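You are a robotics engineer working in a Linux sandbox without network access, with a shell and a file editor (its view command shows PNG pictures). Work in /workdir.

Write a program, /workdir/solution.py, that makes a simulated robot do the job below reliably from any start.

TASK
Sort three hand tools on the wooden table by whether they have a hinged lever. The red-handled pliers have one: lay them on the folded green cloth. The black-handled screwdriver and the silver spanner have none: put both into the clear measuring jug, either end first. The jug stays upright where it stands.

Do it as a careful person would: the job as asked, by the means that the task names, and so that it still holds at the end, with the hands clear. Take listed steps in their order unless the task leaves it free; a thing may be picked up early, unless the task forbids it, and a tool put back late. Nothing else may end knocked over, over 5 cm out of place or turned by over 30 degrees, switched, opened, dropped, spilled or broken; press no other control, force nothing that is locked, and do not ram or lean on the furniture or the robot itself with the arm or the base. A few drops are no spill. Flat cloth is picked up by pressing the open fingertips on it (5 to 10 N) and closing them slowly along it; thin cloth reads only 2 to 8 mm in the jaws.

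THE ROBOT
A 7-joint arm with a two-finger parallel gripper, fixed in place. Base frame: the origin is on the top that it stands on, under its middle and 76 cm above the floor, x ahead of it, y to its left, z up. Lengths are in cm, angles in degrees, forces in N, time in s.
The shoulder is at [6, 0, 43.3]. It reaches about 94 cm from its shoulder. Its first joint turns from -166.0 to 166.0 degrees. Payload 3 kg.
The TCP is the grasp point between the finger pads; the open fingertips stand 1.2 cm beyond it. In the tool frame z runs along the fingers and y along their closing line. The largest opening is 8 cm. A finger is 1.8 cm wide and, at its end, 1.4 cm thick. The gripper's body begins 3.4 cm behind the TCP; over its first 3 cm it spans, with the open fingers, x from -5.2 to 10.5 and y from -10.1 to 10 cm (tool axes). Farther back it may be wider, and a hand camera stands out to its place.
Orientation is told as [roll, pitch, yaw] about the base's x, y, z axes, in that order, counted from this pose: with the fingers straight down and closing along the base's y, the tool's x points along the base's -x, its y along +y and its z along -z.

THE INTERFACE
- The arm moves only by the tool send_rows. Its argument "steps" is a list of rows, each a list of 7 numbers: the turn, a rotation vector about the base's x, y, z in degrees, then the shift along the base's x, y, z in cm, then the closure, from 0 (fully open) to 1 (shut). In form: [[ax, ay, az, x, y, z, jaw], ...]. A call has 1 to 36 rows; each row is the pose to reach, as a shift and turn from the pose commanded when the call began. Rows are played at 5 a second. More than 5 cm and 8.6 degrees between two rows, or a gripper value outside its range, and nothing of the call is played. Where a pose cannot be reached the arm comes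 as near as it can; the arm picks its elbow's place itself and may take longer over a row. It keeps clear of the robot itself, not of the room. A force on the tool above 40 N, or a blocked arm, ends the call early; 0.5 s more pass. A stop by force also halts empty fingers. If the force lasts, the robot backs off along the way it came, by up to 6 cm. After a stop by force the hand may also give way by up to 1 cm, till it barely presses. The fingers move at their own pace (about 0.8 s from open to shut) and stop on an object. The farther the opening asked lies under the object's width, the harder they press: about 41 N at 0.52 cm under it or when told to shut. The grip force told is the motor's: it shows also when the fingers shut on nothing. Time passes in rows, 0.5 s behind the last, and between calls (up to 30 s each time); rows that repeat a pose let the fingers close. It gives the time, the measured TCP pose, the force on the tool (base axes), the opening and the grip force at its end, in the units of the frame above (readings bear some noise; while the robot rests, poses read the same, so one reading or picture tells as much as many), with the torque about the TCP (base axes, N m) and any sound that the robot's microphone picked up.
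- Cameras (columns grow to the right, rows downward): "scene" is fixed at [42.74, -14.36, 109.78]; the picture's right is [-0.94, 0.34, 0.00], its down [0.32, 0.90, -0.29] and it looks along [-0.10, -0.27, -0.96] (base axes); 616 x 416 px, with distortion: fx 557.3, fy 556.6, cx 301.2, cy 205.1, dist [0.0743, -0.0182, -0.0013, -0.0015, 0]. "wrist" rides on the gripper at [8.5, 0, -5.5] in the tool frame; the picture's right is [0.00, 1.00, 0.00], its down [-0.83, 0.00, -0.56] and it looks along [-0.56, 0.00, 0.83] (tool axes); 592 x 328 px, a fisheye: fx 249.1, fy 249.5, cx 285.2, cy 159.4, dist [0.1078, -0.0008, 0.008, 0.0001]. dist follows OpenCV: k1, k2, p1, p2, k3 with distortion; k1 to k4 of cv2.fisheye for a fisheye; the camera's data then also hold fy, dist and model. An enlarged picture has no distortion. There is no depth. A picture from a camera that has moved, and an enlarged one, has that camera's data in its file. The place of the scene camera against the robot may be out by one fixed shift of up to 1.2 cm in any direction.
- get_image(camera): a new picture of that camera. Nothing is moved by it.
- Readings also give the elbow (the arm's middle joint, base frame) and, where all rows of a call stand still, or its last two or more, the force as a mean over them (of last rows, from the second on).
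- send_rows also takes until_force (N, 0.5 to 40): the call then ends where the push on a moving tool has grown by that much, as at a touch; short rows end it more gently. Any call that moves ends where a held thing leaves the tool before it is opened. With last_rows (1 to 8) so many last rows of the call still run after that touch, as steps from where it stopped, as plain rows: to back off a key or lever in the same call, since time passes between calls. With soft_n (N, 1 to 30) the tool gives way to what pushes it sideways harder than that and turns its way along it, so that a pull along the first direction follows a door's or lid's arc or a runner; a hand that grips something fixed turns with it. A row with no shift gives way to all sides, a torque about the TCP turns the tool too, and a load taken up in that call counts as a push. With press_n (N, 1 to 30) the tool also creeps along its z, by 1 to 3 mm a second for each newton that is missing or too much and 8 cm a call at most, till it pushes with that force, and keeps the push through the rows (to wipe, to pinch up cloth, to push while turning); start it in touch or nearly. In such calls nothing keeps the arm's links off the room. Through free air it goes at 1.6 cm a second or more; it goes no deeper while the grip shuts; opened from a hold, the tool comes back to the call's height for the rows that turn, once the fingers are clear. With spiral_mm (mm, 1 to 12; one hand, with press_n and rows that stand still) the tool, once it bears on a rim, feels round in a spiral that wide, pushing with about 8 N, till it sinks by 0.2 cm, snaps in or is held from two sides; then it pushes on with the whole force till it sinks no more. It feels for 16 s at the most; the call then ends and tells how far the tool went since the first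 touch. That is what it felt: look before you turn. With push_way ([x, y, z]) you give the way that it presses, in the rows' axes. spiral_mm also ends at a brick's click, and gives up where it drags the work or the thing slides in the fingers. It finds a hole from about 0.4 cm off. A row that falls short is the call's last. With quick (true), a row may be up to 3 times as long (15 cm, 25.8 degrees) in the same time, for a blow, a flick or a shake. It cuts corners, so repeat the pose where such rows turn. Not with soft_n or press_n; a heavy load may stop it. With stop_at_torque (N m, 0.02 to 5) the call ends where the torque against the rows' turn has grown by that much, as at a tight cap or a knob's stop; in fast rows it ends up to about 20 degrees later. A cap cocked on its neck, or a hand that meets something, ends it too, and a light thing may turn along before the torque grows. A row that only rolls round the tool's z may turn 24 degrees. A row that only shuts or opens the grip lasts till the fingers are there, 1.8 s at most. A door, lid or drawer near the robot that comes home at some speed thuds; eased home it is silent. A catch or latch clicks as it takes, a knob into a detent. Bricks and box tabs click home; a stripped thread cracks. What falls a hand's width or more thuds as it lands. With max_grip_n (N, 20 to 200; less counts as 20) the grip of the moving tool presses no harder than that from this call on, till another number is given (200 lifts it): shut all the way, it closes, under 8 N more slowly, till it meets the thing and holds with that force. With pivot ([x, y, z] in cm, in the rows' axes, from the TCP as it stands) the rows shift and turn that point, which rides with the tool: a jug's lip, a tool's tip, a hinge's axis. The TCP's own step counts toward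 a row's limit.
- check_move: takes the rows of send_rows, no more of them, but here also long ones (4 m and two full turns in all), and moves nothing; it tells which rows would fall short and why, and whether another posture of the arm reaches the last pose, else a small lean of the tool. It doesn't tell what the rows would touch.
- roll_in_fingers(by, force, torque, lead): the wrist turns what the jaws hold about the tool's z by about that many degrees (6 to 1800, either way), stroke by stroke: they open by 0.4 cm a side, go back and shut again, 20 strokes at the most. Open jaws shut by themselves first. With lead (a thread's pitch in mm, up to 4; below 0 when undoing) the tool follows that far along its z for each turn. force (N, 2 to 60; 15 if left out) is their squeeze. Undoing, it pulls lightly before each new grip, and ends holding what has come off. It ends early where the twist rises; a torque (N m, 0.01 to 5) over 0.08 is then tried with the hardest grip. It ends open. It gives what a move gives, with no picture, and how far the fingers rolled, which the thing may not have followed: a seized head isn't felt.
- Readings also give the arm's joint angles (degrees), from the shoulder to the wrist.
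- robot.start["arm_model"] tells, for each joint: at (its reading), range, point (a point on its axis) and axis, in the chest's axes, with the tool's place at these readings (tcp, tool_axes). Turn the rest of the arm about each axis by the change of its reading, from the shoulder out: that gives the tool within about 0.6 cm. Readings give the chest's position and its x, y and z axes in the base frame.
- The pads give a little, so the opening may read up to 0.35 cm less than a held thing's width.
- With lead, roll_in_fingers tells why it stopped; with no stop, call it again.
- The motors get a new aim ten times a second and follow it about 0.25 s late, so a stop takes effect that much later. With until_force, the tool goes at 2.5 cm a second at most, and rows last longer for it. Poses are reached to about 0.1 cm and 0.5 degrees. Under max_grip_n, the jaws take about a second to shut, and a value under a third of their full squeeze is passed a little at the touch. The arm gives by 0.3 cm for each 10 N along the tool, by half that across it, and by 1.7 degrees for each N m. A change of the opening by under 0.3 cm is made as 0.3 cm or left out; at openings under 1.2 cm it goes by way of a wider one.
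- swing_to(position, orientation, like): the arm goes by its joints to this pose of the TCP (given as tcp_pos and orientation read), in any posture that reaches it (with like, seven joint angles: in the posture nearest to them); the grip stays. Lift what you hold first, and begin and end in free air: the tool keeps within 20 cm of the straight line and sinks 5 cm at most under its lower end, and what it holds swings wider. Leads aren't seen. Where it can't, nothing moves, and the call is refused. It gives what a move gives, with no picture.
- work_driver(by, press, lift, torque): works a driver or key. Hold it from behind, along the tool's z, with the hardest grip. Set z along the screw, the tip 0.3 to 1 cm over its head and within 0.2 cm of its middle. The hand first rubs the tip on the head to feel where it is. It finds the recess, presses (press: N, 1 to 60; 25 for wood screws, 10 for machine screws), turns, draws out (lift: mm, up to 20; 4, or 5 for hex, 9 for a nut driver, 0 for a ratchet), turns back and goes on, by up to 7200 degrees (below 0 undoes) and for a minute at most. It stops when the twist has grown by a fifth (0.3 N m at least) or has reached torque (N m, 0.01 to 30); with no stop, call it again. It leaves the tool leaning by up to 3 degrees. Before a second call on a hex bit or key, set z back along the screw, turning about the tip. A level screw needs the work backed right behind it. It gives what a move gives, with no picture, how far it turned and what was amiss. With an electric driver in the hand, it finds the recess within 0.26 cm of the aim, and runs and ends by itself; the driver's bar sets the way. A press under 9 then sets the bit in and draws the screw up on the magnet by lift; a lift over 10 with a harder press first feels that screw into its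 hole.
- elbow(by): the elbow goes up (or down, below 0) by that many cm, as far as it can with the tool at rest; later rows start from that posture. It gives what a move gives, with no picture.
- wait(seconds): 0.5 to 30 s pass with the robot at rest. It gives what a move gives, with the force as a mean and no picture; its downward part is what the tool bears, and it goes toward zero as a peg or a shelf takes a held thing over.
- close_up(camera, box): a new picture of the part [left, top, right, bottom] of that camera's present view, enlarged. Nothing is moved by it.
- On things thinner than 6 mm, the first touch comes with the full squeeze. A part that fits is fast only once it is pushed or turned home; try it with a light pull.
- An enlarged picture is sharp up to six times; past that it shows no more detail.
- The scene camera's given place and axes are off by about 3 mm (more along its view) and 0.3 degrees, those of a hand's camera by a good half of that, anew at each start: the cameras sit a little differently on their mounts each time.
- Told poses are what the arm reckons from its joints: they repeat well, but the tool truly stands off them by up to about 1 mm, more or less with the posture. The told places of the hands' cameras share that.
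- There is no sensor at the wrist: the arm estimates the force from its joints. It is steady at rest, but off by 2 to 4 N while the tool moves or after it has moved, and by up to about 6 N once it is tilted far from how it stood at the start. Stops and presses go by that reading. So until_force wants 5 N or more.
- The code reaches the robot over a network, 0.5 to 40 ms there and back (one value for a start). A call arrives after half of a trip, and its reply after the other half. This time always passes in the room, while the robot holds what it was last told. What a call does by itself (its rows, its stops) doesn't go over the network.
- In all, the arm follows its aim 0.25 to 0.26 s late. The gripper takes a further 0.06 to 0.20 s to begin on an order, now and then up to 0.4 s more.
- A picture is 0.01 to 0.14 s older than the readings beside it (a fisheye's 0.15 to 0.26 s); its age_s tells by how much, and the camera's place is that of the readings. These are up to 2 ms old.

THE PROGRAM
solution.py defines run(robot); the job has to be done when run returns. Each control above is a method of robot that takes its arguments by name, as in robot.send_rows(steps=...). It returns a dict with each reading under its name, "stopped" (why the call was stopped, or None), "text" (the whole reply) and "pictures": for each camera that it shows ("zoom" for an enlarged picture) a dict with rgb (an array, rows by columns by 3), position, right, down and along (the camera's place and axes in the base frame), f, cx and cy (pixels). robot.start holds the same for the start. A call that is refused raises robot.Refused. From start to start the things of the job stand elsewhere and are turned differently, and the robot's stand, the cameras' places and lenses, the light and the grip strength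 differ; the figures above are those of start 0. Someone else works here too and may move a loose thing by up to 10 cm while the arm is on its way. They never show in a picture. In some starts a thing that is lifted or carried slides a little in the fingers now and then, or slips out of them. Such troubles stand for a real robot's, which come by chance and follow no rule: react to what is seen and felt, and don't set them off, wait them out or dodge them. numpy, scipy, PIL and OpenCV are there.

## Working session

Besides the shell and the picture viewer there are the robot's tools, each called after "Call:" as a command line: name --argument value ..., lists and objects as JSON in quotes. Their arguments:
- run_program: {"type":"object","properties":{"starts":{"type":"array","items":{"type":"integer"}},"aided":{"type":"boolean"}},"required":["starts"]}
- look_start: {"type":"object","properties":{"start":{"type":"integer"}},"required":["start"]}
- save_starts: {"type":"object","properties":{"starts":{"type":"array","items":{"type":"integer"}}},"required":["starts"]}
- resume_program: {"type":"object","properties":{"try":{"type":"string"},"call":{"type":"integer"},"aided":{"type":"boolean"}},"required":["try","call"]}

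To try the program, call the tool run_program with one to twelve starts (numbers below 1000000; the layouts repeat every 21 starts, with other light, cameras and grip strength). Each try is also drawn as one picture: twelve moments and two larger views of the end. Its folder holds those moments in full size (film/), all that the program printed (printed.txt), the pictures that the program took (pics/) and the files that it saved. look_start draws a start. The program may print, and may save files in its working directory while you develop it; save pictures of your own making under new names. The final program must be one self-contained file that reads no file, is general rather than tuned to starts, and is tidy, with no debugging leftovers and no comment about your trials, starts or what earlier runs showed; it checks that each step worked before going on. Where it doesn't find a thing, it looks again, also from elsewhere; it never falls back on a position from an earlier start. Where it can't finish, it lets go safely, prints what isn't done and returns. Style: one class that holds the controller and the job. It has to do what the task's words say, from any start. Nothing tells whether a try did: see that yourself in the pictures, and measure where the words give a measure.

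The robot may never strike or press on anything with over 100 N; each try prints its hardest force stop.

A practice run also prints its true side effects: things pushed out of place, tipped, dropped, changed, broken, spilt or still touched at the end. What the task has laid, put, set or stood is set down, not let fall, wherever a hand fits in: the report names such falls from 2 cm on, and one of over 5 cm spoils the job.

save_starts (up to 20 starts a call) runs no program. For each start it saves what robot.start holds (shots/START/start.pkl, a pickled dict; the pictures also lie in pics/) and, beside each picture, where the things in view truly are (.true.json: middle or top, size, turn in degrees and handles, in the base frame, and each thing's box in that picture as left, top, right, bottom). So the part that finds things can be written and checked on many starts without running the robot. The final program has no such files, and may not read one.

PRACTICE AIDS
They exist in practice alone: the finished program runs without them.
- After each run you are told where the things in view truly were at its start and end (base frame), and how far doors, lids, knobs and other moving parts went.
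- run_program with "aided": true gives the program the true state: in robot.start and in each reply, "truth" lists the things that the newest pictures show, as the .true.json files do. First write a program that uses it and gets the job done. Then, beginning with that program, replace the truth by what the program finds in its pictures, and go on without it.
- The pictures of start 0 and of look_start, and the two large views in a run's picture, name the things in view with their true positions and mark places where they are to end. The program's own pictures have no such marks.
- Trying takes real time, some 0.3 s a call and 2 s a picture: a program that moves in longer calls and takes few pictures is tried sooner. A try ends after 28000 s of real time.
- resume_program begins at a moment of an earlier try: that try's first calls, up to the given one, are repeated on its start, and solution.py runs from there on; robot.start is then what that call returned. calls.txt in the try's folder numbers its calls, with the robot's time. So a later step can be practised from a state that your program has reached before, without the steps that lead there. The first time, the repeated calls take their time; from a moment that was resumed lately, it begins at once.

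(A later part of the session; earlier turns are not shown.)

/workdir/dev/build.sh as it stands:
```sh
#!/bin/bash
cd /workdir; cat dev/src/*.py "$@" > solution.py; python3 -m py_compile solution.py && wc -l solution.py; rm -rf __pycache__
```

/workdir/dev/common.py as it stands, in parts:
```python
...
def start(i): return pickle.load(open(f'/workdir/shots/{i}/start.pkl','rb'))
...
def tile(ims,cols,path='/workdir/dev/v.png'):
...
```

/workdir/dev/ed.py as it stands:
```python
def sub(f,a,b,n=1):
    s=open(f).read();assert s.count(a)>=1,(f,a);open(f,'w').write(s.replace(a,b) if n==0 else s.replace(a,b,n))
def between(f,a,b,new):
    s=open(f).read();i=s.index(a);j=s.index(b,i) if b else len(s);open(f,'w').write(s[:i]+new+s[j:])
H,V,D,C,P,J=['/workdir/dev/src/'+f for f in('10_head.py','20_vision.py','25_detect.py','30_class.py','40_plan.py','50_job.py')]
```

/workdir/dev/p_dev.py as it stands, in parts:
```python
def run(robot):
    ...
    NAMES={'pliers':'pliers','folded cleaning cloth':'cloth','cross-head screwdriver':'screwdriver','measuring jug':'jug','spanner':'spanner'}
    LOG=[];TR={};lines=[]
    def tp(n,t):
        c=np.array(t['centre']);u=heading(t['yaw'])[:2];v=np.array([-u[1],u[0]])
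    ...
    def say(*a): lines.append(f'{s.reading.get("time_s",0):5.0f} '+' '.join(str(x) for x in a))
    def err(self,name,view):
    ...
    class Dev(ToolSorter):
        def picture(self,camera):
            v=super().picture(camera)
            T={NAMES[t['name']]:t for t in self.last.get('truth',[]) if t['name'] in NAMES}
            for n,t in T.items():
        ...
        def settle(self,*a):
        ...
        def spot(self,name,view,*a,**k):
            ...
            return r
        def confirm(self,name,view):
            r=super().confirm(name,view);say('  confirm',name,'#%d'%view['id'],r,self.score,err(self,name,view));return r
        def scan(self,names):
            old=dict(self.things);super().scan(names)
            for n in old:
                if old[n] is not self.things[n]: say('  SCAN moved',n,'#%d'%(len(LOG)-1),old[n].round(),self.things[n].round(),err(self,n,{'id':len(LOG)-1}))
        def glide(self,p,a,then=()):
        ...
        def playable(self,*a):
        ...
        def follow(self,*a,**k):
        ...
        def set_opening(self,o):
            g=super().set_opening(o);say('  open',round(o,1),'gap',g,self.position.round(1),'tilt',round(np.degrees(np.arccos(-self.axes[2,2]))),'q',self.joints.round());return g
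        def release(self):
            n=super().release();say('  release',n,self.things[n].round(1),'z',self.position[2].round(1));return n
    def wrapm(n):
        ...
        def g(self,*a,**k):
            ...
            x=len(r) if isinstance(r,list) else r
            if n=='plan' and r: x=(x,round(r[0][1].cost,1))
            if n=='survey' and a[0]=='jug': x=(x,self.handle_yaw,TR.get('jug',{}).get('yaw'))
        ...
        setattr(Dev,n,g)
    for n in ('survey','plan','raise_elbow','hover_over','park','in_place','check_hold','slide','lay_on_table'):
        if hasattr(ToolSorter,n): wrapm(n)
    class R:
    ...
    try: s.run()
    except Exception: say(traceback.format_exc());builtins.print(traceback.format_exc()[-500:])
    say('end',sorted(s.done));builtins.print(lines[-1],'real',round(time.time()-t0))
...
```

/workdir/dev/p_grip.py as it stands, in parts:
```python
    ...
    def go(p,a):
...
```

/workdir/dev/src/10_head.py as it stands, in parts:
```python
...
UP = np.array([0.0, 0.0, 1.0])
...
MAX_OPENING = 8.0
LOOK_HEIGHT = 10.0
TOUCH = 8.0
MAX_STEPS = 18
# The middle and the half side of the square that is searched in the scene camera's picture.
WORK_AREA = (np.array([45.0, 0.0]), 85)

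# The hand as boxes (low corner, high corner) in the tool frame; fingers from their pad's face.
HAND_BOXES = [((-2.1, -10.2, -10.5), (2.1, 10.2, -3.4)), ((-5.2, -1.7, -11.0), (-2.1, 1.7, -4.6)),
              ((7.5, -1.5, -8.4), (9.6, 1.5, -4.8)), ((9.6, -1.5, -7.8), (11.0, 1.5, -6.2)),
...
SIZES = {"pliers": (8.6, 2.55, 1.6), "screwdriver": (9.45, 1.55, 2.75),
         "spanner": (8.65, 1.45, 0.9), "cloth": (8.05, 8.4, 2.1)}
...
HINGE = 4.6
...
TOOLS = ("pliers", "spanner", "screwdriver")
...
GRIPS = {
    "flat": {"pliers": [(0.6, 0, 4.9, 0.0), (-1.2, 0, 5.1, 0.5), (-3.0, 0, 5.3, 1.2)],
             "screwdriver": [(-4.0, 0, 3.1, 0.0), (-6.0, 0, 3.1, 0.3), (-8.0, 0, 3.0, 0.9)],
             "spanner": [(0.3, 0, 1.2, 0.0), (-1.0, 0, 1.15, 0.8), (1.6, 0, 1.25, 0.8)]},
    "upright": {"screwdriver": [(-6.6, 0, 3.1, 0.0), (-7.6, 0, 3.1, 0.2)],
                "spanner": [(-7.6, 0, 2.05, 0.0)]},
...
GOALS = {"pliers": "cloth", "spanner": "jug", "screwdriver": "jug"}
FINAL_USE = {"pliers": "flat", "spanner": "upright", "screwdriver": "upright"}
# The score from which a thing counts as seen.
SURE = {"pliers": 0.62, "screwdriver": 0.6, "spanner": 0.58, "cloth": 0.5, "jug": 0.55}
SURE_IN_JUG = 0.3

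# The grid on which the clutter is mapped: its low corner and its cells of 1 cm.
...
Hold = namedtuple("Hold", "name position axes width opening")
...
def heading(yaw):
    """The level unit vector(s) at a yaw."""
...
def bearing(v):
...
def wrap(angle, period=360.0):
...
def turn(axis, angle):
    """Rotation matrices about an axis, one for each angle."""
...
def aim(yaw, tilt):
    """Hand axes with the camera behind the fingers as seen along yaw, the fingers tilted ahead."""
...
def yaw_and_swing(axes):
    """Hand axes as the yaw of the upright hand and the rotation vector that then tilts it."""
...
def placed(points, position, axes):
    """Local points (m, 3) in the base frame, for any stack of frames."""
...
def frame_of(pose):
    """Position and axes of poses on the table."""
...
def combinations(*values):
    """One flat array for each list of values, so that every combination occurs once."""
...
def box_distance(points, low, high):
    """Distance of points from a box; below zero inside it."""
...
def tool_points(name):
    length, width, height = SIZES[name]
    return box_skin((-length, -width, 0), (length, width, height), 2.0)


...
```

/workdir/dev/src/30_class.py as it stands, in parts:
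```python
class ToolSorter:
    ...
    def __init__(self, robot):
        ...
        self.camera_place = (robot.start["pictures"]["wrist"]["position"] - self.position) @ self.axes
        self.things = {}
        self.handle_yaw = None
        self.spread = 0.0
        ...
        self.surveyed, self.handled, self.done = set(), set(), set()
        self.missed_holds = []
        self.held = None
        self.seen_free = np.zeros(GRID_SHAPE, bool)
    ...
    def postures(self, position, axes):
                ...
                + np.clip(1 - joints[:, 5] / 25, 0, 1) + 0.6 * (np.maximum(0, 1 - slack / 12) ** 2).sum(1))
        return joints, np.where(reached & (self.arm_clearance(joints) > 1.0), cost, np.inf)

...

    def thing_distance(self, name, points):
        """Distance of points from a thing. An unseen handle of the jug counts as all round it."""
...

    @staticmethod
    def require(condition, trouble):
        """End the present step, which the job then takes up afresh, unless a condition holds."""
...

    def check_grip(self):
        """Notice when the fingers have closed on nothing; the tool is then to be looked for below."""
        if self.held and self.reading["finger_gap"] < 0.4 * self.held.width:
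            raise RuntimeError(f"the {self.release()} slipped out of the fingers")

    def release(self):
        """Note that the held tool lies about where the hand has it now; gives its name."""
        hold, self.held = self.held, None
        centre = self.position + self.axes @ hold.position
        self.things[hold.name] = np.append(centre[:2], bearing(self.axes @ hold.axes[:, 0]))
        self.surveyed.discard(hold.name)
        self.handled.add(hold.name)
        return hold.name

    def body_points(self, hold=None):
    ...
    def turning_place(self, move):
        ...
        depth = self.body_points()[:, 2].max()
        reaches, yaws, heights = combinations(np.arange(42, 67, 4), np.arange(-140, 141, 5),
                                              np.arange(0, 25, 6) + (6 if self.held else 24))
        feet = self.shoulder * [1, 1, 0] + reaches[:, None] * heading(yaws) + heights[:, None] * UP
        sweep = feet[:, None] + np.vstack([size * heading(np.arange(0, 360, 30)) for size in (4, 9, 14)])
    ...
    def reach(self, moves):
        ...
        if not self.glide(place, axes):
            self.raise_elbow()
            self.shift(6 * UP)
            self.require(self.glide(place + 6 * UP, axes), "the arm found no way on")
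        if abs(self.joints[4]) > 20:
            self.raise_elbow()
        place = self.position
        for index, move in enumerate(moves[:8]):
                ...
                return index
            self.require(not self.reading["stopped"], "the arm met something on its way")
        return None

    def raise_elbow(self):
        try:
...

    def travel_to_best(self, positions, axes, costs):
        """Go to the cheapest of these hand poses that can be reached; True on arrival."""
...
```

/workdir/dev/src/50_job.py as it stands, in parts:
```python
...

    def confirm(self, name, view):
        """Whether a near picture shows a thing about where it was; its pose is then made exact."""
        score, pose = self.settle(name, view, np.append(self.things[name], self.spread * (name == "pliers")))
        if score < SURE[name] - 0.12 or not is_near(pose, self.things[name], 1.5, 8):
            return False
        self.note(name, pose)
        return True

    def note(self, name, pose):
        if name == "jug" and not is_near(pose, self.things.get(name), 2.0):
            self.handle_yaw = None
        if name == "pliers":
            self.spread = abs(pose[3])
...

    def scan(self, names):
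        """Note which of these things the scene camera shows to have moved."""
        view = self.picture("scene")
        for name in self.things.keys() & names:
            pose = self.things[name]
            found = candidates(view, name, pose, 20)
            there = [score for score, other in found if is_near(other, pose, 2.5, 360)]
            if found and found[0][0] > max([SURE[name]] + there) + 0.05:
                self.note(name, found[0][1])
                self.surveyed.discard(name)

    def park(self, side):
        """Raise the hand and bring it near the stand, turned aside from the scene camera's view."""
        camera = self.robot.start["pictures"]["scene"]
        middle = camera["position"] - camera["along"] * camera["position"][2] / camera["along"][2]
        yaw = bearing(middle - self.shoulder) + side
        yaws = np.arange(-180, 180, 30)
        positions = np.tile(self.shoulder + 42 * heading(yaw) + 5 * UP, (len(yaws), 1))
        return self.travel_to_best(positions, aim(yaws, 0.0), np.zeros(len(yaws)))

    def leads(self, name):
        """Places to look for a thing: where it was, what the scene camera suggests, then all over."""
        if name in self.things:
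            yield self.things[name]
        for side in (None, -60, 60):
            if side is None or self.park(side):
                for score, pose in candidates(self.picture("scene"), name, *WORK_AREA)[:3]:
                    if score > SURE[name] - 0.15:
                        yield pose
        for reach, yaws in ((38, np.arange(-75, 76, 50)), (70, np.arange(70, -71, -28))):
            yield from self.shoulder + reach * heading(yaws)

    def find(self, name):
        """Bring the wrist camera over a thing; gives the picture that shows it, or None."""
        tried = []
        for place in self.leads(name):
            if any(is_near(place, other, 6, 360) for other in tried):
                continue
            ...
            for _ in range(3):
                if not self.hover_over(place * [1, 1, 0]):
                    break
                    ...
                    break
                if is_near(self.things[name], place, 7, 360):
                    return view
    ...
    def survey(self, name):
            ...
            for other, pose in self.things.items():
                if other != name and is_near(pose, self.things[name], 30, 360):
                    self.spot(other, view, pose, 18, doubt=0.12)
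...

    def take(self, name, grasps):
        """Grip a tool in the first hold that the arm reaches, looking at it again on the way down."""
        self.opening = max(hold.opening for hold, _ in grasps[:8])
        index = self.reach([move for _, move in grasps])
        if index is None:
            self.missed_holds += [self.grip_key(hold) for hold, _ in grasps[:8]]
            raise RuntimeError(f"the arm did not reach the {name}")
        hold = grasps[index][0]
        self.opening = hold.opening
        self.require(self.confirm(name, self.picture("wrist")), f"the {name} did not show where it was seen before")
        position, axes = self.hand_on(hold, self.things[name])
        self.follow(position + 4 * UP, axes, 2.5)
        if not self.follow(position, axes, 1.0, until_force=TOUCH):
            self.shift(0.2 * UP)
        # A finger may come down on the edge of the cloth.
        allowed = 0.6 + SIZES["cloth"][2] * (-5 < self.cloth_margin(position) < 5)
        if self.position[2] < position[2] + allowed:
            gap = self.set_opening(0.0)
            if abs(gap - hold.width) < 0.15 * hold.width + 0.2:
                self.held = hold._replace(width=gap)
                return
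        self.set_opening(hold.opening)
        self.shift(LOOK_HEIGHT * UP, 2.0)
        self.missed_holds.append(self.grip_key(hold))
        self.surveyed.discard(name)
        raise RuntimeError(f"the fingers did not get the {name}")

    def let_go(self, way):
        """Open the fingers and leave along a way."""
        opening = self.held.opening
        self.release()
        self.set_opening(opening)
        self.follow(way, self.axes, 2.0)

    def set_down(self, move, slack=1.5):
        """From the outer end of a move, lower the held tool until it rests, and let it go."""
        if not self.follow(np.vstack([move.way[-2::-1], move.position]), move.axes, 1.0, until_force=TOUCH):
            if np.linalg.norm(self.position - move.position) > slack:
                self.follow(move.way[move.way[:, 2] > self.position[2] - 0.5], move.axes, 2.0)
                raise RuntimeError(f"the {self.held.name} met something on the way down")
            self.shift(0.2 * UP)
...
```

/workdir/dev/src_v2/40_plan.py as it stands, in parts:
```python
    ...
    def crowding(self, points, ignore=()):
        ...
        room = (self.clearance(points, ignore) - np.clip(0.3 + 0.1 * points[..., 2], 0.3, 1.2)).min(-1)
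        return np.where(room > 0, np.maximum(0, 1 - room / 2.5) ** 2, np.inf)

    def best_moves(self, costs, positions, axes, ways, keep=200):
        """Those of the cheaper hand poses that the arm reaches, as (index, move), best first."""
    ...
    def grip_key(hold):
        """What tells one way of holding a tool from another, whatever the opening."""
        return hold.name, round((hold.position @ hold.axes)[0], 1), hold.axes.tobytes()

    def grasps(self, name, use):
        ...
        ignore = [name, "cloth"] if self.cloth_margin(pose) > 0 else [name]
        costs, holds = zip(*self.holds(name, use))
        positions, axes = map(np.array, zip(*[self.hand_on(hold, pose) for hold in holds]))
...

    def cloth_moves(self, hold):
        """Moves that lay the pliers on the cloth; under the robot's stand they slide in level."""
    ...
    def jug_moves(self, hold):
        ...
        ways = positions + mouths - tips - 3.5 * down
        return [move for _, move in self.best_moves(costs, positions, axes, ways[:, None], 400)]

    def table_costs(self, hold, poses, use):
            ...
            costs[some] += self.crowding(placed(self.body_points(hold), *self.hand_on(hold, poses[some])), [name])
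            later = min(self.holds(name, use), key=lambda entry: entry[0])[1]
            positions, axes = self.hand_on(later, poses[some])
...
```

```bash
cd /workdir/dev; python3 - <<'E'
from ed import *
between(H,'# The middle and the half side','\n# The hand as boxes','''# How far round the middle of the scene camera's picture things are looked for.
SEARCH_REACH = 70
''')
sub(C,'''        self.things = {}
''','''        scene = robot.start["pictures"]["scene"]
        self.middle = scene["position"] - scene["along"] * scene["position"][2] / scene["along"][2]
        self.things = {}
''')
sub(C,'''        self.missed_holds = []
''','''        self.missed_holds, self.alarms, self.unclear = [], [], set()
''')
sub(C,'''        return joints, np.where(reached & (self.arm_clearance(joints) > 1.0), cost, np.inf)''',
'''        possible = reached & (np.abs(roll - self.mid_roll) < 153) & (self.arm_clearance(joints) > 1.0)
        return joints, np.where(possible, cost, np.inf)''')
sub(C,'''            length, width, height = SIZES[name]
            return box_distance(''','''            length, width, height = SIZES[name]
            width += self.widening(name, -length)
            return box_distance(''')
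sub(C,'''    def thing_distance(''','''    def widening(self, name, x):
        """How much farther than in their shut state the pliers' sides lie out, at a place along them."""
        return abs(x - HINGE) * np.tan(np.radians(self.spread) / 2) if name == "pliers" else 0.0

    def thing_distance(''')
between(C,'    def check_grip','    def release','''    def check_grip(self):
        """Notice when the held tool is gone, to be looked for below, or sits otherwise between the fingers."""
        if self.held and abs(self.reading["finger_gap"] - self.held.width) > 0.6:
            gap = self.set_opening(0.0)
            self.require(gap > 0.15, f"the {self.held.name if gap > 0.15 else self.release()} slipped out of the fingers")
            self.held = self.held._replace(width=gap)
            raise RuntimeError(f"the {self.held.name} shifted in the fingers")

''')
sub(C,'''            self.require(gap > 0.15, f"the {self.held.name if gap > 0.15 else self.release()} slipped out of the fingers")
''','''            if gap < 0.15:
                raise RuntimeError(f"the {self.release()} slipped out of the fingers")
''')
sub(C,'''        self.handled.add(hold.name)
''','''        self.handled.add(hold.name)
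        self.missed_holds = [key for key in self.missed_holds if key[0] != hold.name]
''')
sub(C,'''        reaches, yaws, heights = combinations(np.arange(42, 67, 4), np.arange(-140, 141, 5),
                                              np.arange(0, 25, 6) + (6 if self.held else 24))
''','''        lowest = 6 if self.held else np.clip(max(self.position[2], move.way[-1][2]) - depth, 24, 45)
        reaches, yaws, heights = combinations(np.arange(46 if self.held else 58, 67, 4), np.arange(-140, 141, 5),
                                              lowest + np.arange(0, 25, 6))
''')
sub(C,'''            self.raise_elbow()
            self.shift(6 * UP)
''','''            self.require(not self.reading["stopped"], "the arm met something on its way")
            self.shift(6 * UP)
            self.straighten_arm()
''')
sub(C,'''        if abs(self.joints[4]) > 20:
            self.raise_elbow()
''','''        if np.abs(self.joints[[2, 4]]).max() > 20:
            self.straighten_arm()
''')
between(C,'    def raise_elbow','    def travel_to_best','''    def straighten_arm(self):
        """Bring the elbow back into the arm's upright plane; from far off that takes a swing high up."""
        try:
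            if abs(self.joints[2]) > 70 and not self.held:
                self.shift(UP * max(0.0, 48 - self.position[2]))
                plain = self.postures(self.position[None], self.axes[None])[0][0]
                self.reading = self.robot.swing_to(position=self.reading["tcp_pos"], like=plain.tolist(),
                                                   orientation=self.reading["orientation"])
            else:
                self.reading = self.robot.elbow(by=30)
        except self.robot.Refused:
            return
        self.position, self.axes = self.measured_pose()
        self.check_grip()

''')
# planning
between(P,'    @staticmethod\n    def holds','    @staticmethod\n    def grip_key','''    def holds(self, name, use):
        """The ways to take a tool off the table for a use, with their costs.

        To hold it upright the fingers slant toward its far end, and the camera looks along it.
        """
        for x, y, width, cost in GRIPS[use][name]:
            if use == "upright":
                turns = [(180 * (x < 0), tilt, 0, abs(tilt + 37) / 25) for tilt in (-43, -37, -31)]
            else:
                turns = [(side, tilt, lean, abs(tilt) / 45 + abs(lean) / 10)
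                         for side in (0, 180) for tilt in (-35, -18, 0, 18)
                         for lean in ((0, -8, 8, -16, 16) if use == "slide" and name != "spanner" else (0,))]
            span, y = width + 2 * self.widening(name, x) * (y == 0), y + np.sign(y) * self.widening(name, x)
            for (side, tilt, lean, extra), spare in itertools.product(turns, (2.6, 1.4)):
                axes, opening = turn([1, 0, 0], lean) @ aim(side, tilt), min(span + spare, MAX_OPENING)
                # The fingertips go right down to the table, for the spanner is thin.
                height = 0.1 * (name != "spanner") - (hand_points(opening, 30) @ axes[2]).min()
                if opening > span + 0.8:
                    yield (cost + extra + (2.6 + span - opening) / 2,
                           Hold(name, -np.array([x, y, height]) @ axes, axes.T, width, opening))

''')
between(P,'        costs, holds = zip(*self.holds(name, use))','    def cloth_moves','''        options = [(cost + 2 * self.missed_holds.count(self.grip_key(hold)), hold) for cost, hold in self.holds(name, use)
                   if self.missed_holds.count(self.grip_key(hold)) < 2]
        if not options:
            return []
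        costs, holds = zip(*options)
        positions, axes = map(np.array, zip(*[self.hand_on(hold, pose) for hold in holds]))
        descents = positions[:, None] + LOOK_HEIGHT * UP * [[0], [0.5], [1]]
        costs = np.array(costs) + [self.crowding(placed(hand_points(hold.opening), descent, hand), ignore).max()
                                   for hold, descent, hand in zip(holds, descents, axes)]
        return [(holds[index], move) for index, move in self.best_moves(costs, positions, axes, descents[:, 2:])]

''')
sub(P,'return hold.name, round((hold.position @ hold.axes)[0], 1), hold.axes.tobytes()','return hold.name, *(hold.position @ hold.axes)[:2].round(1), hold.axes.tobytes()')
sub(P,'def best_moves(self, costs, positions, axes, ways, keep=200):','def best_moves(self, costs, positions, axes, ways, keep=400):')
sub(P,'ways[:, None], 400)]','ways[:, None])]')
sub(P,'later = min(self.holds(name, use), key=lambda entry: entry[0])[1]','later = min(self.holds(name, use), key=lambda entry: entry[0])[1]')
between(J,'    def confirm(','    def note(','''    def confirm(self, name, view):
        """Whether a near picture shows a thing about where it was; its pose is then made exact."""
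        before = self.things[name]
        score, pose = self.settle(name, view, np.append(before, self.spread * (name == "pliers")))
        if score > SURE_NEAR[name]:
            self.note(name, pose)
        elif not self.spot(name, view, before, 14):
            self.surveyed.discard(name)
            return False
        return is_near(self.things[name], before, 1.5, np.inf if name == "jug" else 8)

''')
sub(H,'''SURE_IN_JUG = 0.3
''','''SURE_NEAR = {"pliers": 0.6, "screwdriver": 0.5, "spanner": 0.5, "cloth": 0.5, "jug": 0.4}
SURE_IN_JUG = 0.3
''')
sub(H,'# The score from which a thing counts as seen.','# The score from which a thing counts as seen: anywhere, from near where it is expected, and in the jug.')
between(J,'    def scan(','    def find(','''    def scan(self, names):
        """Mark those of these things for a new survey that the scene camera shows to have moved."""
        view = self.picture("scene")
        for name in self.things.keys() & names:
            pose = self.things[name]
            found = candidates(self.prepared(view, name), name, pose, 16)
            there = [score for score, other in found if is_near(other, pose, 2.5)]
            if found and found[0][0] > max([SURE[name]] + there) + 0.05:
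                # What has raised an alarm once and is still there has been looked into.
                if not any(is_near(found[0][1], other, 1.5) for other in self.alarms):
                    self.alarms.append(found[0][1])
                    self.surveyed.discard(name)

    def park(self, side):
        """Raise the hand and bring it near the stand, turned aside from the scene camera's view."""
        yaws = np.arange(-180, 180, 30)
        position = self.shoulder + 42 * heading(bearing(self.middle - self.shoulder) + side) + 12 * UP
        return self.travel_to_best(np.tile(position, (len(yaws), 1)), aim(yaws, 0.0), np.zeros(len(yaws)))

    def leads(self, name):
        """Places to look for a thing: where it was, what the scene camera suggests, then all over."""
        if name in self.things:
            yield self.things[name]
        for side in (None, -45, 45):
            if side is None or self.park(side):
                view = self.prepared(self.picture("scene"), name)
                for score, pose in candidates(view, name, self.middle, SEARCH_REACH)[:2]:
                    if score > SURE[name] - 0.1:
                        yield pose
        for place in self.middle + 27 * heading(np.arange(0, 360, 60)):
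            if np.linalg.norm((place - self.shoulder)[:2]) > 25:
                yield place

''')
sub(J,'is_near(place, other, 6, 360)','is_near(place, other, 6)')
sub(J,'place * [1, 1, 0]','frame_of(place)[0]')
sub(J,'is_near(self.things[name], place, 7, 360)','is_near(self.things[name], place, 7)')
sub(J,'is_near(pose, self.things[name], 30, 360)','is_near(pose, self.things[name], 30)')
between(J,'    def take(',None,'''    def take(self, name, grasps):
        """Grip a tool in the first hold that the arm reaches, looking at it again on the way down."""
        self.opening = max(hold.opening for hold, _ in grasps[:8])
        index = self.reach([move for _, move in grasps])
        if index is None:
            self.missed_holds += {self.grip_key(hold) for hold, _ in grasps[:8]}
            raise RuntimeError(f"the arm did not reach the {name}")
        hold = grasps[index][0]
        self.opening = hold.opening
        if not self.confirm(name, self.picture("wrist")):
            self.missed_holds += [self.grip_key(hold)] * (name not in self.surveyed)
            raise RuntimeError(f"the {name} did not show where it was seen before")
        position, axes = self.hand_on(hold, self.things[name])
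        self.follow(position + 4 * UP, axes, 2.5)
        if not self.follow(position, axes, 1.0, until_force=TOUCH):
            self.shift(0.1 * UP)
        # A finger may come down on the edge of the cloth.
        allowed = 0.6 + SIZES["cloth"][2] * (-5 < self.cloth_margin(position) < 5)
        if self.position[2] < position[2] + allowed:
            gap = self.set_opening(0.0)
            if abs(gap - hold.width) < 0.15 * hold.width + 0.2:
                self.held = hold._replace(width=gap)
                return
        self.set_opening(hold.opening)
        self.shift(LOOK_HEIGHT * UP, 2.0)
        self.missed_holds.append(self.grip_key(hold))
        self.surveyed.discard(name)
        raise RuntimeError(f"the fingers did not get the {name}")

    def check_hold(self, view):
        """See how a tool with a handle sits in the fingers, and note it if it has slid or pivoted."""
        hold, (position, hand) = self.held, self.measured_pose()
        slides, sags, pivots = combinations(np.arange(-3, 3.1, 0.5), [-1, -0.5, 0, 0.5], np.arange(-60, 61, 4))
        turned = turn([0, 1, 0], pivots)
        offsets = hold.position + slides[:, None] * hold.axes[:, 0] + sags[:, None] * hold.axes[:, 2]
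        offsets, axes = (turned @ offsets[..., None])[..., 0], turned @ hold.axes
        scores = match(self.prepared(view, hold.name), hold.name, position + offsets @ hand.T, hand @ axes,
                       0.3, 0.5, partly=True)
        changes = np.abs(slides) / 3 + np.abs(sags) + np.abs(pivots) / 50
        best = np.argmax(scores - 0.15 * changes - 0.08 * (changes > 0))
        if scores[best] > SURE_NEAR[hold.name]:
            self.held = hold._replace(position=offsets[best], axes=axes[best])
        return scores[best], slides[best], sags[best], pivots[best]

    def let_go(self, way):
        """Open the fingers and leave along a way."""
        opening = self.held.opening
        self.release()
        self.set_opening(opening)
        self.follow(way, self.axes, 2.0)

    def lower(self, move, slack):
        """From the outer end of a move, lower the held tool until it rests."""
        if not self.follow(np.vstack([move.way[-2::-1], move.position]), move.axes, 1.0, until_force=TOUCH):
            if np.linalg.norm(self.position - move.position) > slack:
                self.follow(move.way[move.way[:, 2] > self.position[2] - 0.5], move.axes, 2.0)
                raise RuntimeError(f"the {self.held.name} met something on the way down")
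            self.shift(0.2 * UP)

    def carry(self, moves):
        """Carry the held tool to the outer end of the first of these moves that the arm can make."""
        index = self.reach(moves)
        self.require(index is not None, f"no way was found to set the {self.held.name} down")
        return moves[index]

    def lay_on_table(self):
        move = self.carry(self.table_moves(self.held))
        self.lower(move, slack=np.inf)
        self.let_go(move.way)

    def approach(self, goal, travel):
        """Travel toward the cloth or the jug until it shows where it is expected.

        If it shows nowhere, the step ends for a new survey; after that the survey is trusted.
        """
        for _ in range(3):
            travel()
            view = self.picture("wrist")
            if self.held.name != "spanner":
                self.check_hold(view)
            if self.confirm(goal, view):
                return
            if goal not in self.surveyed:
                if goal in self.unclear:
                    self.surveyed.add(goal)
                    return
                self.unclear.add(goal)
                break
        raise RuntimeError(f"the {goal} did not show where it was seen before")

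    def put_in_place(self, goal, slack):
        """From close by, bring the held tool down on the cloth or into the jug, and let it go."""
        moves = self.final_moves(self.held)
        yaw = yaw_and_swing(self.axes)[0]
        moves.sort(key=lambda move: move.cost + abs(wrap(yaw_and_swing(move.axes)[0] - yaw)) / 40)
        move = next((move for move in moves[:12]
                     if self.glide(move.way[-1], move.axes, [*move.way[-2::-1], move.position])), None)
        move = move or self.carry(moves)
        self.scan([goal])
        self.require(goal in self.surveyed, f"the {goal} seems to have been moved")
        self.lower(move, slack)
        self.let_go(move.way)

    def lay_on_cloth(self):
        self.approach("cloth", lambda: self.carry(self.cloth_moves(self.held)))
        self.put_in_place("cloth", slack=2.5)

    def face_jug(self):
        """Carry the tool up to the jug, with the hand still so steep that the camera sees the jug."""
        moves = self.jug_moves(self.held)
        self.require(moves, f"no way was found to stand the {self.held.name} in the jug")
        yaw, above = yaw_and_swing(moves[0].axes)[0], moves[0].way[-1]
        tilts, backs = combinations([0, 10, 20, 30], [0, 5, 10])
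        positions = (above - 0.4 * tilts[:, None] * heading(yaw)
                     - backs[:, None] * heading(bearing(above - self.shoulder)))
        looks = self.best_moves(tilts / 30 + backs / 10, positions, aim(yaw, tilts), positions[:, None])
        self.carry([move for _, move in looks])

    def stand_in_jug(self):
        self.approach("jug", self.face_jug)
        self.put_in_place("jug", slack=2.0)

    def slide(self):
        moves = self.slide_moves(self.held)
        for move in moves[:8]:
            if self.playable(move.position[None], move.axes[None]):
                self.follow(move.position, move.axes, 1.0, until_force=2 * TOUCH)
                break
        self.let_go(self.position + LOOK_HEIGHT * UP)

    # ------------------------------------------------------------------ the job

    def advance(self, name, may_slide):
        """Bring a tool to its place if it can go there, else to a better spot; False if it can't be taken."""
        deliver = self.lay_on_cloth if name == "pliers" else self.stand_in_jug
        ways = [(FINAL_USE[name], self.final_moves, deliver), ("flat", self.table_moves, self.lay_on_table),
                ("slide", self.slide_moves, self.slide)]
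        for use, endings, finish in ways[2:] if may_slide else ways[:2]:
            grasps = self.plan(name, use, endings)
            if grasps:
                self.take(name, grasps)
                if not may_slide:
                    del self.things[name]
                    self.shift(5 * UP, 1.5)
                finish()
                return True
        return False

    def step(self):
        """Clear up after the last step and check it, then take the next; False if there is none."""
        if self.held:
            self.lay_on_table()
        for name in TOOLS:
            if name in self.handled:
                if is_near(self.things[name], self.things.get(GOALS[name]), 18) and self.in_place(name):
                    self.done.add(name)
                self.handled.remove(name)
        left = [name for name in TOOLS if name not in self.done]
        needed = list(dict.fromkeys([GOALS[name] for name in left[::-1]] + left[::-1]))
        if left:
            self.scan(needed)
        for name in needed:
            if name not in self.surveyed:
                self.survey(name)
        left = [name for name in left if {name, GOALS[name]} <= self.things.keys()]
        return any(self.advance(name, may_slide) for may_slide in (False, True) for name in left)

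    def withdraw(self):
        """Leave the hand empty and well above everything; a tool still held is set down where it is."""
        try:
            if self.held:
                self.shift(-UP * self.position[2], 1.0, until_force=TOUCH)
                self.let_go(self.position + LOOK_HEIGHT * UP)
            self.shift(UP * max(0.0, 30 - self.position[2]))
        except (RuntimeError, self.robot.Refused) as trouble:
            print(f"While withdrawing: {trouble}.")

    def run(self):
        self.shift(UP * max(0.0, 48 - self.position[2]))
        view = self.picture("scene")
        for name in SURE:
            found = candidates(view, name, self.middle, SEARCH_REACH)
            if found and found[0][0] > SURE[name]:
                self.note(name, found[0][1])
        fresh_looks = 1
        for _ in range(MAX_STEPS):
            try:
                if not self.step():
                    if len(self.done) == len(TOOLS) or not fresh_looks:
                        break
                    fresh_looks -= 1
                    self.surveyed.clear()
                    self.missed_holds.clear()
            except (RuntimeError, self.robot.Refused) as trouble:
                print(f"Starting this step afresh: {trouble}.")
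        self.withdraw()
        for name in TOOLS:
            if name not in self.done:
                print(f"Not done: the {name} could not be brought to the {GOALS[name]}.")
''')
# dev wrapper
f='p_dev.py'
sub(f,"'raise_elbow'","'straighten_arm'")
sub(f,"            v=super().picture(camera)\n","            if time.time()-t0>LIMIT: raise Abort\n            v=super().picture(camera)\n")
sub(f,"    LOG=[];TR={};lines=[]\n","    LOG=[];TR={};lines=[];LIMIT=620\n    class Abort(Exception): pass\n")
sub(f,"    except Exception: say(","    except Abort: say('ABORT')\n    except Exception: say(")
sub(f,"            old=dict(self.things);super().scan(names)\n            for n in old:\n                if old[n] is not self.things[n]: say('  SCAN moved',n,'#%d'%(len(LOG)-1),old[n].round(),self.things[n].round(),err(self,n,{'id':len(LOG)-1}))",
"            old=set(self.surveyed);super().scan(names)\n            for n in old-self.surveyed: say('  SCAN moved',n,'#%d'%(len(LOG)-1),self.things[n].round(),self.alarms[-1].round())")
sub(f,"if n=='plan' and r:","if n=='check_hold': x=np.round(r,2)\n            if n=='straighten_arm': x=self.joints.round()\n            if n=='plan' and r:")
E
cat t_plan.py; cd ..; dev/build.sh dev/p_dev.py; cd dev; time python3 t_plan.py 2>&1 | cut -c1-220
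```

```text
from load import *
import time,warnings;warnings.simplefilter('ignore')
np.set_printoptions(precision=0,suppress=True,linewidth=200)
def tl(a): return round(float(np.degrees(np.arctan2(-a[2,0],-a[2,2]))))
for i in (map(int,sys.argv[1:]) if sys.argv[1:] else range(21)):
    s=true_sorter(i);out=f'{i:2d} '
    for n in S.TOOLS:
        t=time.time()
        for k,(use,f) in enumerate([('flat' if n=='pliers' else 'upright',s.final_moves),('flat',s.table_moves),('slide',s.slide_moves)]):
            G=s.plan(n,use,f)
            if G:
                h,m=G[0];e=f(h)[0];out+=f'| {n[:3]} {["direct","REGRASP","SLIDE"][k]} g{(-h.position@h.axes).round(1)} t{tl(m.axes)} l{np.degrees(np.arcsin(m.axes[2,1])):.0f} c{m.cost:.1f} > c{e.cost:.1f} '+(f'{e.position-m.position}' if k else '');break
        else: out+=f'| {n[:3]} NONE '
        out+=f'{time.time()-t:.0f}s '
        s.things.pop(n)
    print(out,flush=True)
1542 solution.py
 0 | pli direct g[1. 0. 2.] t-18 l0 c0.4 > c1.8 2s | spa REGRASP g[0. 0. 1.] t0 l0 c0.0 > c0.9 [-0. -2. -0.]1s | scr direct g[-7.  0.  2.] t-31 l0 c1.1 > c1.0 0s 
 1 | pli direct g[1. 0. 2.] t-35 l0 c1.2 > c0.4 1s | spa REGRASP g[ 0. -0.  1.] t-18 l0 c0.5 > c0.9 [1. 9. 0.]1s | scr direct g[-8.  0.  2.] t-37 l0 c0.3 > c0.7 1s 
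 2 | pli direct g[ 1. -0.  2.] t-18 l0 c0.7 > c1.1 1s | spa REGRASP g[0. 0. 1.] t-18 l0 c0.4 > c1.0 [ 4. 19.  0.]2s | scr REGRASP g[-4.  0.  1.] t0 l0 c0.2 > c1.1 [ -8. -20.   0.]1s 
 3 | pli direct g[ 1. -0.  2.] t-18 l0 c1.2 > c0.0 1s | spa REGRASP g[ 0. -0.  2.] t-35 l0 c1.6 > c0.8 [-5.  0.  0.]1s | scr direct g[-8.  0.  2.] t-37 l0 c0.9 > c0.6 1s 
 4 | pli direct g[1. 0. 2.] t-35 l0 c1.1 > c0.1 1s | spa direct g[-8.  0.  2.] t-37 l0 c0.1 > c1.1 0s | scr REGRASP g[-4.  0.  1.] t0 l0 c0.0 > c0.8 [-17.  -8.   0.]2s 
 5 | pli direct g[-1.  0.  2.] t-35 l0 c2.7 > c0.0 1s | spa REGRASP g[0. 0. 1.] t0 l0 c0.0 > c0.8 [-14.  10.  -0.]1s | scr direct g[-8.  0.  2.] t-37 l0 c0.3 > c0.8 1s 
 6 | pli direct g[ 1. -0.  2.] t-35 l0 c0.8 > c1.6 2s | spa direct g[-8.  0.  2.] t-37 l0 c0.3 > c0.9 1s | scr REGRASP g[-4.  0.  1.] t0 l0 c0.0 > c0.3 [-9. -0.  0.]1s 
 7 | pli SLIDE g[6. 0. 1.] t0 l0 c0.0 > c0.8 [4. 2. 0.]2s | spa direct g[-8.  0.  2.] t-37 l0 c0.7 > c1.0 1s | scr direct g[-7.  0.  2.] t-31 l0 c1.3 > c1.6 0s 
 8 | pli direct g[1. 0. 2.] t-35 l0 c0.8 > c0.4 1s | spa direct g[-8.  0.  2.] t-37 l0 c0.7 > c0.8 0s | scr REGRASP g[-4.  0.  1.] t0 l0 c0.0 > c0.4 [-6. -7.  0.]1s 
 9 | pli direct g[ 1. -0.  2.] t-18 l0 c0.4 > c1.4 2s | spa direct g[-8.  0.  2.] t-31 l0 c1.9 > c2.1 0s | scr direct g[-8.  0.  2.] t-43 l0 c1.4 > c1.5 1s 
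10 | pli direct g[ 1. -0.  2.] t-35 l0 c0.9 > c1.0 1s | spa REGRASP g[0. 0. 1.] t0 l0 c0.0 > c0.5 [ -2. -11.   0.]1s | scr direct g[-8.  0.  2.] t-37 l0 c0.3 > c1.3 1s 
11 | pli direct g[ 1. -0.  2.] t-18 l0 c0.8 > c1.3 3s | spa REGRASP g[0. 0. 1.] t0 l0 c0.0 > c0.5 [-7.  7.  0.]1s | scr SLIDE g[8. 0. 1.] t0 l0 c0.7 > c1.7 [ -9. -15.   0.]3s 
12 | pli direct g[ 1. -0.  2.] t-35 l0 c1.6 > c0.1 2s | spa REGRASP g[ 0. -0.  1.] t-18 l0 c0.6 > c0.2 [-3. -4.  0.]1s | scr direct g[-8.  0.  2.] t-31 l0 c2.1 > c0.7 1s 
13 | pli direct g[ 1. -0.  2.] t-35 l0 c0.9 > c0.1 1s | spa REGRASP g[0. 0. 1.] t0 l0 c0.3 > c1.3 [-18.  -2.   0.]1s | scr REGRASP g[-4.  0.  1.] t0 l0 c0.0 > c0.5 [-2. -1.  0.]2s 
14 | pli direct g[ 1. -0.  2.] t-18 l0 c1.4 > c1.3 2s | spa NONE 0s | scr direct g[-7.  0.  2.] t-31 l0 c1.4 > c1.1 0s 
15 | pli direct g[1. 0. 2.] t-35 l0 c0.8 > c1.5 2s | spa direct g[-8.  0.  2.] t-31 l0 c1.8 > c0.9 0s | scr SLIDE g[ 8. -0.  2.] t18 l0 c1.1 > c9.7 [  4. -16.   0.]3s 
16 | pli direct g[-1.  0.  2.] t18 l0 c1.4 > c1.3 6s | spa SLIDE g[ 7. -0.  1.] t18 l0 c0.6 > c3.9 [-9.  9.  0.]1s | scr direct g[-8.  0.  2.] t-37 l0 c0.4 > c0.6 1s 
17 | pli direct g[1. 0. 2.] t-35 l0 c1.1 > c0.5 2s | spa REGRASP g[ 0. -0.  1.] t-18 l0 c0.4 > c0.3 [-12.   0.   0.]1s | scr REGRASP g[-4.  0.  1.] t0 l0 c0.0 > c0.2 [-2. -0. -0.]2s 
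18 | pli direct g[ 1. -0.  2.] t-18 l0 c0.7 > c0.4 1s | spa direct g[-8.  0.  2.] t-31 l0 c0.4 > c0.9 0s | scr REGRASP g[-4.  0.  1.] t0 l0 c0.4 > c0.5 [2. 9. 0.]2s 
19 | pli direct g[ 1. -0.  2.] t-35 l0 c0.8 > c0.0 1s | spa direct g[-8.  0.  2.] t-37 l0 c1.1 > c0.8 1s | scr direct g[-7. -0.  2.] t-37 l0 c0.1 > c1.0 1s 
20 | pli SLIDE g[-7. -2.  2.] t0 l-16 c2.3 > c2.2 [-16.   4.   0.]2s | spa REGRASP g[0. 0. 1.] t0 l0 c0.5 > c0.5 [ 5. -8.  0.]2s | scr REGRASP g[-4.  0.  2.] t-18 l0 c0.6 > c0.9 [20.  7.  0.]1s 
real	1m23.201s
user	1m28.200s
sys	0m1.973s
```

```bash
cd /workdir/dev; python3 - <<'E'
from ed import *
sub(P,'''        return np.where(room > 0, np.maximum(0, 1 - room / 2.5) ** 2, np.inf)''','''        return np.where((room > 0) & (points[..., 2].min(-1) > -0.5), np.maximum(0, 1 - room / 2.5) ** 2, np.inf)''')
E
cd ..; dev/build.sh dev/p_dev.py
```

```text
1542 solution.py
```

Call:
run_program --starts '[0,9,13]' --aided true

```text
start 0: the program ran to its end; ended at 388 s after 282 calls; force stops 0; side effects: none; picture: runs/019_start0/film.png
truly, at the start (base frame, cm): pliers middle [30.2, -43.0, 0.8], turned -11.0 degrees; folded cleaning cloth middle [19.1, -17.8, 1.0], turned 118.0 degrees; cross-head screwdriver middle [42.9, -30.7, 1.4], turned 68.0 degrees; measuring jug middle [51.9, -56.3, 7.3], turned 136.0 degrees; spanner middle [59.8, -33.5, 0.4], turned 10.0 degrees
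truly, at the end (base frame, cm): pliers middle [19.6, -21.0, 2.8], turned 1.0 degrees; folded cleaning cloth middle [19.1, -17.8, 1.0], turned 117.0 degrees; cross-head screwdriver middle [54.0, -57.7, 8.6], turned 84.0 degrees; measuring jug middle [51.9, -56.3, 7.3], turned 136.0 degrees; spanner middle [52.0, -60.0, 8.5], turned 67.0 degrees; ball bearing middle [68.5, -39.6, 0.8], turned -45.0 degrees; ball bearing middle [73.7, -44.5, 0.8], turned -45.0 degrees; yellow parts tray middle [72.1, -41.0, 1.1], turned -45.0 degrees; ball bearing middle [73.8, -39.9, 0.8], turned -45.0 degrees
truly, parts that move: track link turns from 0 (shut) to 50 (open) degrees: -0 at the start, -0 to -0 on the way, -0 at the end; track link turns from 0 (shut) to 50 (open) degrees: -0 at the start, -0 to -0 on the way, -0 at the end; track link turns from 0 (shut) to 50 (open) degrees: -0 at the start, -0 to -0 on the way, -0 at the end; track link turns from 0 (shut) to 50 (open) degrees: -0 at the start, -0 to -0 on the way, -0 at the end; track link turns from 0 (shut) to 50 (open) degrees: 0 at the start, 0 to 0 on the way, 0 at the end; track link turns from 0 (shut) to 50 (open) degrees: -0 at the start, -0 to -0 on the way, -0 at the end; track link turns from 0 (shut) to 50 (open) degrees: 0 at the start, 0 to 0 on the way, 0 at the end; track link turns from 0 (shut) to 50 (open) degrees: 0 at the start, 0 to 0 on the way, 0 at the end
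154 Starting this step afresh: the fingers did not get the spanner.
256 Starting this step afresh: the spanner slipped out of the fingers.
  388 end ['pliers', 'screwdriver', 'spanner'] real 482

start 9: the program ran to its end; ended at 467 s after 321 calls; force stops 0; side effects: none; picture: runs/019_start9/film.png
truly, at the start (base frame, cm): pliers middle [69.0, 9.0, 0.8], turned -163.0 degrees; folded cleaning cloth middle [29.2, -4.5, 1.0], turned -103.0 degrees; cross-head screwdriver middle [53.5, 15.1, 1.4], turned 90.0 degrees; measuring jug middle [99.1, 2.6, 7.3], turned 0.0 degrees; spanner middle [80.8, -7.9, 0.4], turned -1.0 degrees
truly, at the end (base frame, cm): pliers middle [28.4, -4.7, 2.8], turned -61.0 degrees; folded cleaning cloth middle [29.1, -4.3, 1.0], turned -103.0 degrees; cross-head screwdriver middle [97.4, 1.4, 8.6], turned 155.0 degrees; measuring jug middle [99.1, 2.6, 7.3], turned 0.0 degrees; spanner middle [94.3, 2.9, 8.4], turned 7.0 degrees; ball bearing middle [88.6, 20.6, 0.8], turned 0.0 degrees; ball bearing middle [81.5, 20.4, 0.8], turned 0.0 degrees; yellow parts tray middle [85.0, 22.0, 1.1], turned 0.0 degrees; pan-head screw middle [97.5, 19.5, 0.9], turned 8.0 degrees; ball bearing middle [85.4, 24.0, 0.8], turned 0.0 degrees; pan-head screw middle [97.7, 24.1, 0.9], turned -10.0 degrees; red parts tray middle [100.5, 22.0, 1.1], turned 0.0 degrees; pan-head screw middle [103.5, 20.1, 0.9], turned -14.0 degrees; pan-head screw middle [103.7, 23.6, 0.9], turned 20.0 degrees
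truly, parts that move: track link turns from 0 (shut) to 50 (open) degrees: -0 at the start, -0 to -0 on the way, -0 at the end; track link turns from 0 (shut) to 50 (open) degrees: -0 at the start, -0 to -0 on the way, -0 at the end; track link turns from 0 (shut) to 50 (open) degrees: -0 at the start, -0 to -0 on the way, -0 at the end; track link turns from 0 (shut) to 50 (open) degrees: -0 at the start, -0 to -0 on the way, -0 at the end; track link turns from 0 (shut) to 50 (open) degrees: -0 at the start, -0 to -0 on the way, -0 at the end; track link turns from 0 (shut) to 50 (open) degrees: 0 at the start, 0 to 0 on the way, 0 at the end; track link turns from 0 (shut) to 50 (open) degrees: 0 at the start, 0 to 0 on the way, 0 at the end; filter basket lid turns from 0 (shut) to 120 (open) degrees: 10.8 at the start, 10.8 to 10.8 on the way, 10.8 at the end
179 Starting this step afresh: the spanner slipped out of the fingers.
218 Starting this step afresh: the spanner slipped out of the fingers.
258 Starting this step afresh: the spanner slipped out of the fingers.
346 Starting this step afresh: the arm did not reach the screwdriver.
350 Starting this step afresh: the arm did not reach the screwdriver.
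  466 end ['pliers', 'screwdriver', 'spanner'] real 557

start 13: the program ran to its end; ended at 562 s after 457 calls; force stops 0; side effects: none; picture: runs/019_start13/film.png
truly, at the start (base frame, cm): pliers middle [40.0, 40.2, 0.8], turned -61.0 degrees; folded cleaning cloth middle [25.6, 19.9, 1.0], turned 107.0 degrees; cross-head screwdriver middle [29.9, 62.1, 1.4], turned 98.0 degrees; measuring jug middle [58.5, 57.3, 7.3], turned -139.0 degrees; spanner middle [62.4, 41.7, 0.4], turned 61.0 degrees
truly, at the end (base frame, cm): pliers middle [24.9, 20.7, 2.8], turned -118.0 degrees; folded cleaning cloth middle [25.6, 19.9, 1.0], turned 107.0 degrees; cross-head screwdriver middle [40.1, 45.0, 1.4], turned -30.0 degrees; measuring jug middle [58.5, 57.3, 7.3], turned -139.0 degrees; spanner middle [62.4, 41.7, 0.4], turned 61.0 degrees; bagged ball bearing middle [17.7, 48.2, 0.5], turned 84.0 degrees; bagged ball bearing middle [15.9, 46.4, 0.5], turned 65.0 degrees; bagged ball bearing middle [14.8, 48.7, 0.5], turned 45.0 degrees; track link middle [14.2, 36.5, 1.4], turned to -0.0 degrees (shut 0.0, open 50.0); zip bag of bearings middle [14.7, 50.3, 0.4]; track link middle [11.9, 39.1, 1.4], turned to 0.0 degrees (shut 0.0, open 50.0); track link middle [13.4, 32.8, 1.4], turned to -0.0 degrees (shut 0.0, open 50.0); track link middle [9.1, 44.3, 1.4], turned to 0.0 degrees (shut 0.0, open 50.0); track link middle [8.1, 40.6, 1.4], turned to 0.0 degrees (shut 0.0, open 50.0)
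truly, parts that move: track link turns from 0 (shut) to 50 (open) degrees: -0 at the start, -0 to -0 on the way, -0 at the end; track link turns from 0 (shut) to 50 (open) degrees: -0 at the start, -0 to -0 on the way, -0 at the end; track link turns from 0 (shut) to 50 (open) degrees: -0 at the start, -0 to -0 on the way, -0 at the end; track link turns from 0 (shut) to 50 (open) degrees: -0 at the start, -0 to -0 on the way, -0 at the end; track link turns from 0 (shut) to 50 (open) degrees: 0 at the start, 0 to 0 on the way, 0 at the end; track link turns from 0 (shut) to 50 (open) degrees: -0 at the start, -0 to -0 on the way, -0 at the end; track link turns from 0 (shut) to 50 (open) degrees: 0 at the start, 0 to 0 on the way, 0 at the end; track link turns from 0 (shut) to 50 (open) degrees: 0 at the start, 0 to 0 on the way, 0 at the end
155 Starting this step afresh: the spanner did not show where it was seen before.
182 Starting this step afresh: the spanner did not show where it was seen before.
209 Starting this step afresh: the spanner did not show where it was seen before.
236 Starting this step afresh: the spanner did not show where it was seen before.
244 Starting this step afresh: the spanner did not show where it was seen before.
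270 Starting this step afresh: the spanner did not show where it was seen before.
297 Starting this step afresh: the spanner did not show where it was seen before.
324 Starting this step afresh: the spanner did not show where it was seen before.
352 Starting this step afresh: the spanner did not show where it was seen before.
380 Starting this step afresh: the spanner did not show where it was seen before.
407 Starting this step afresh: the spanner did not show where it was seen before.
435 Starting this step afresh: the spanner did not show where it was seen before.
462 Starting this step afresh: the spanner did not show where it was seen before.
489 Starting this step afresh: the spanner did not show where it was seen before.
  562 end ['pliers'] real 621
```

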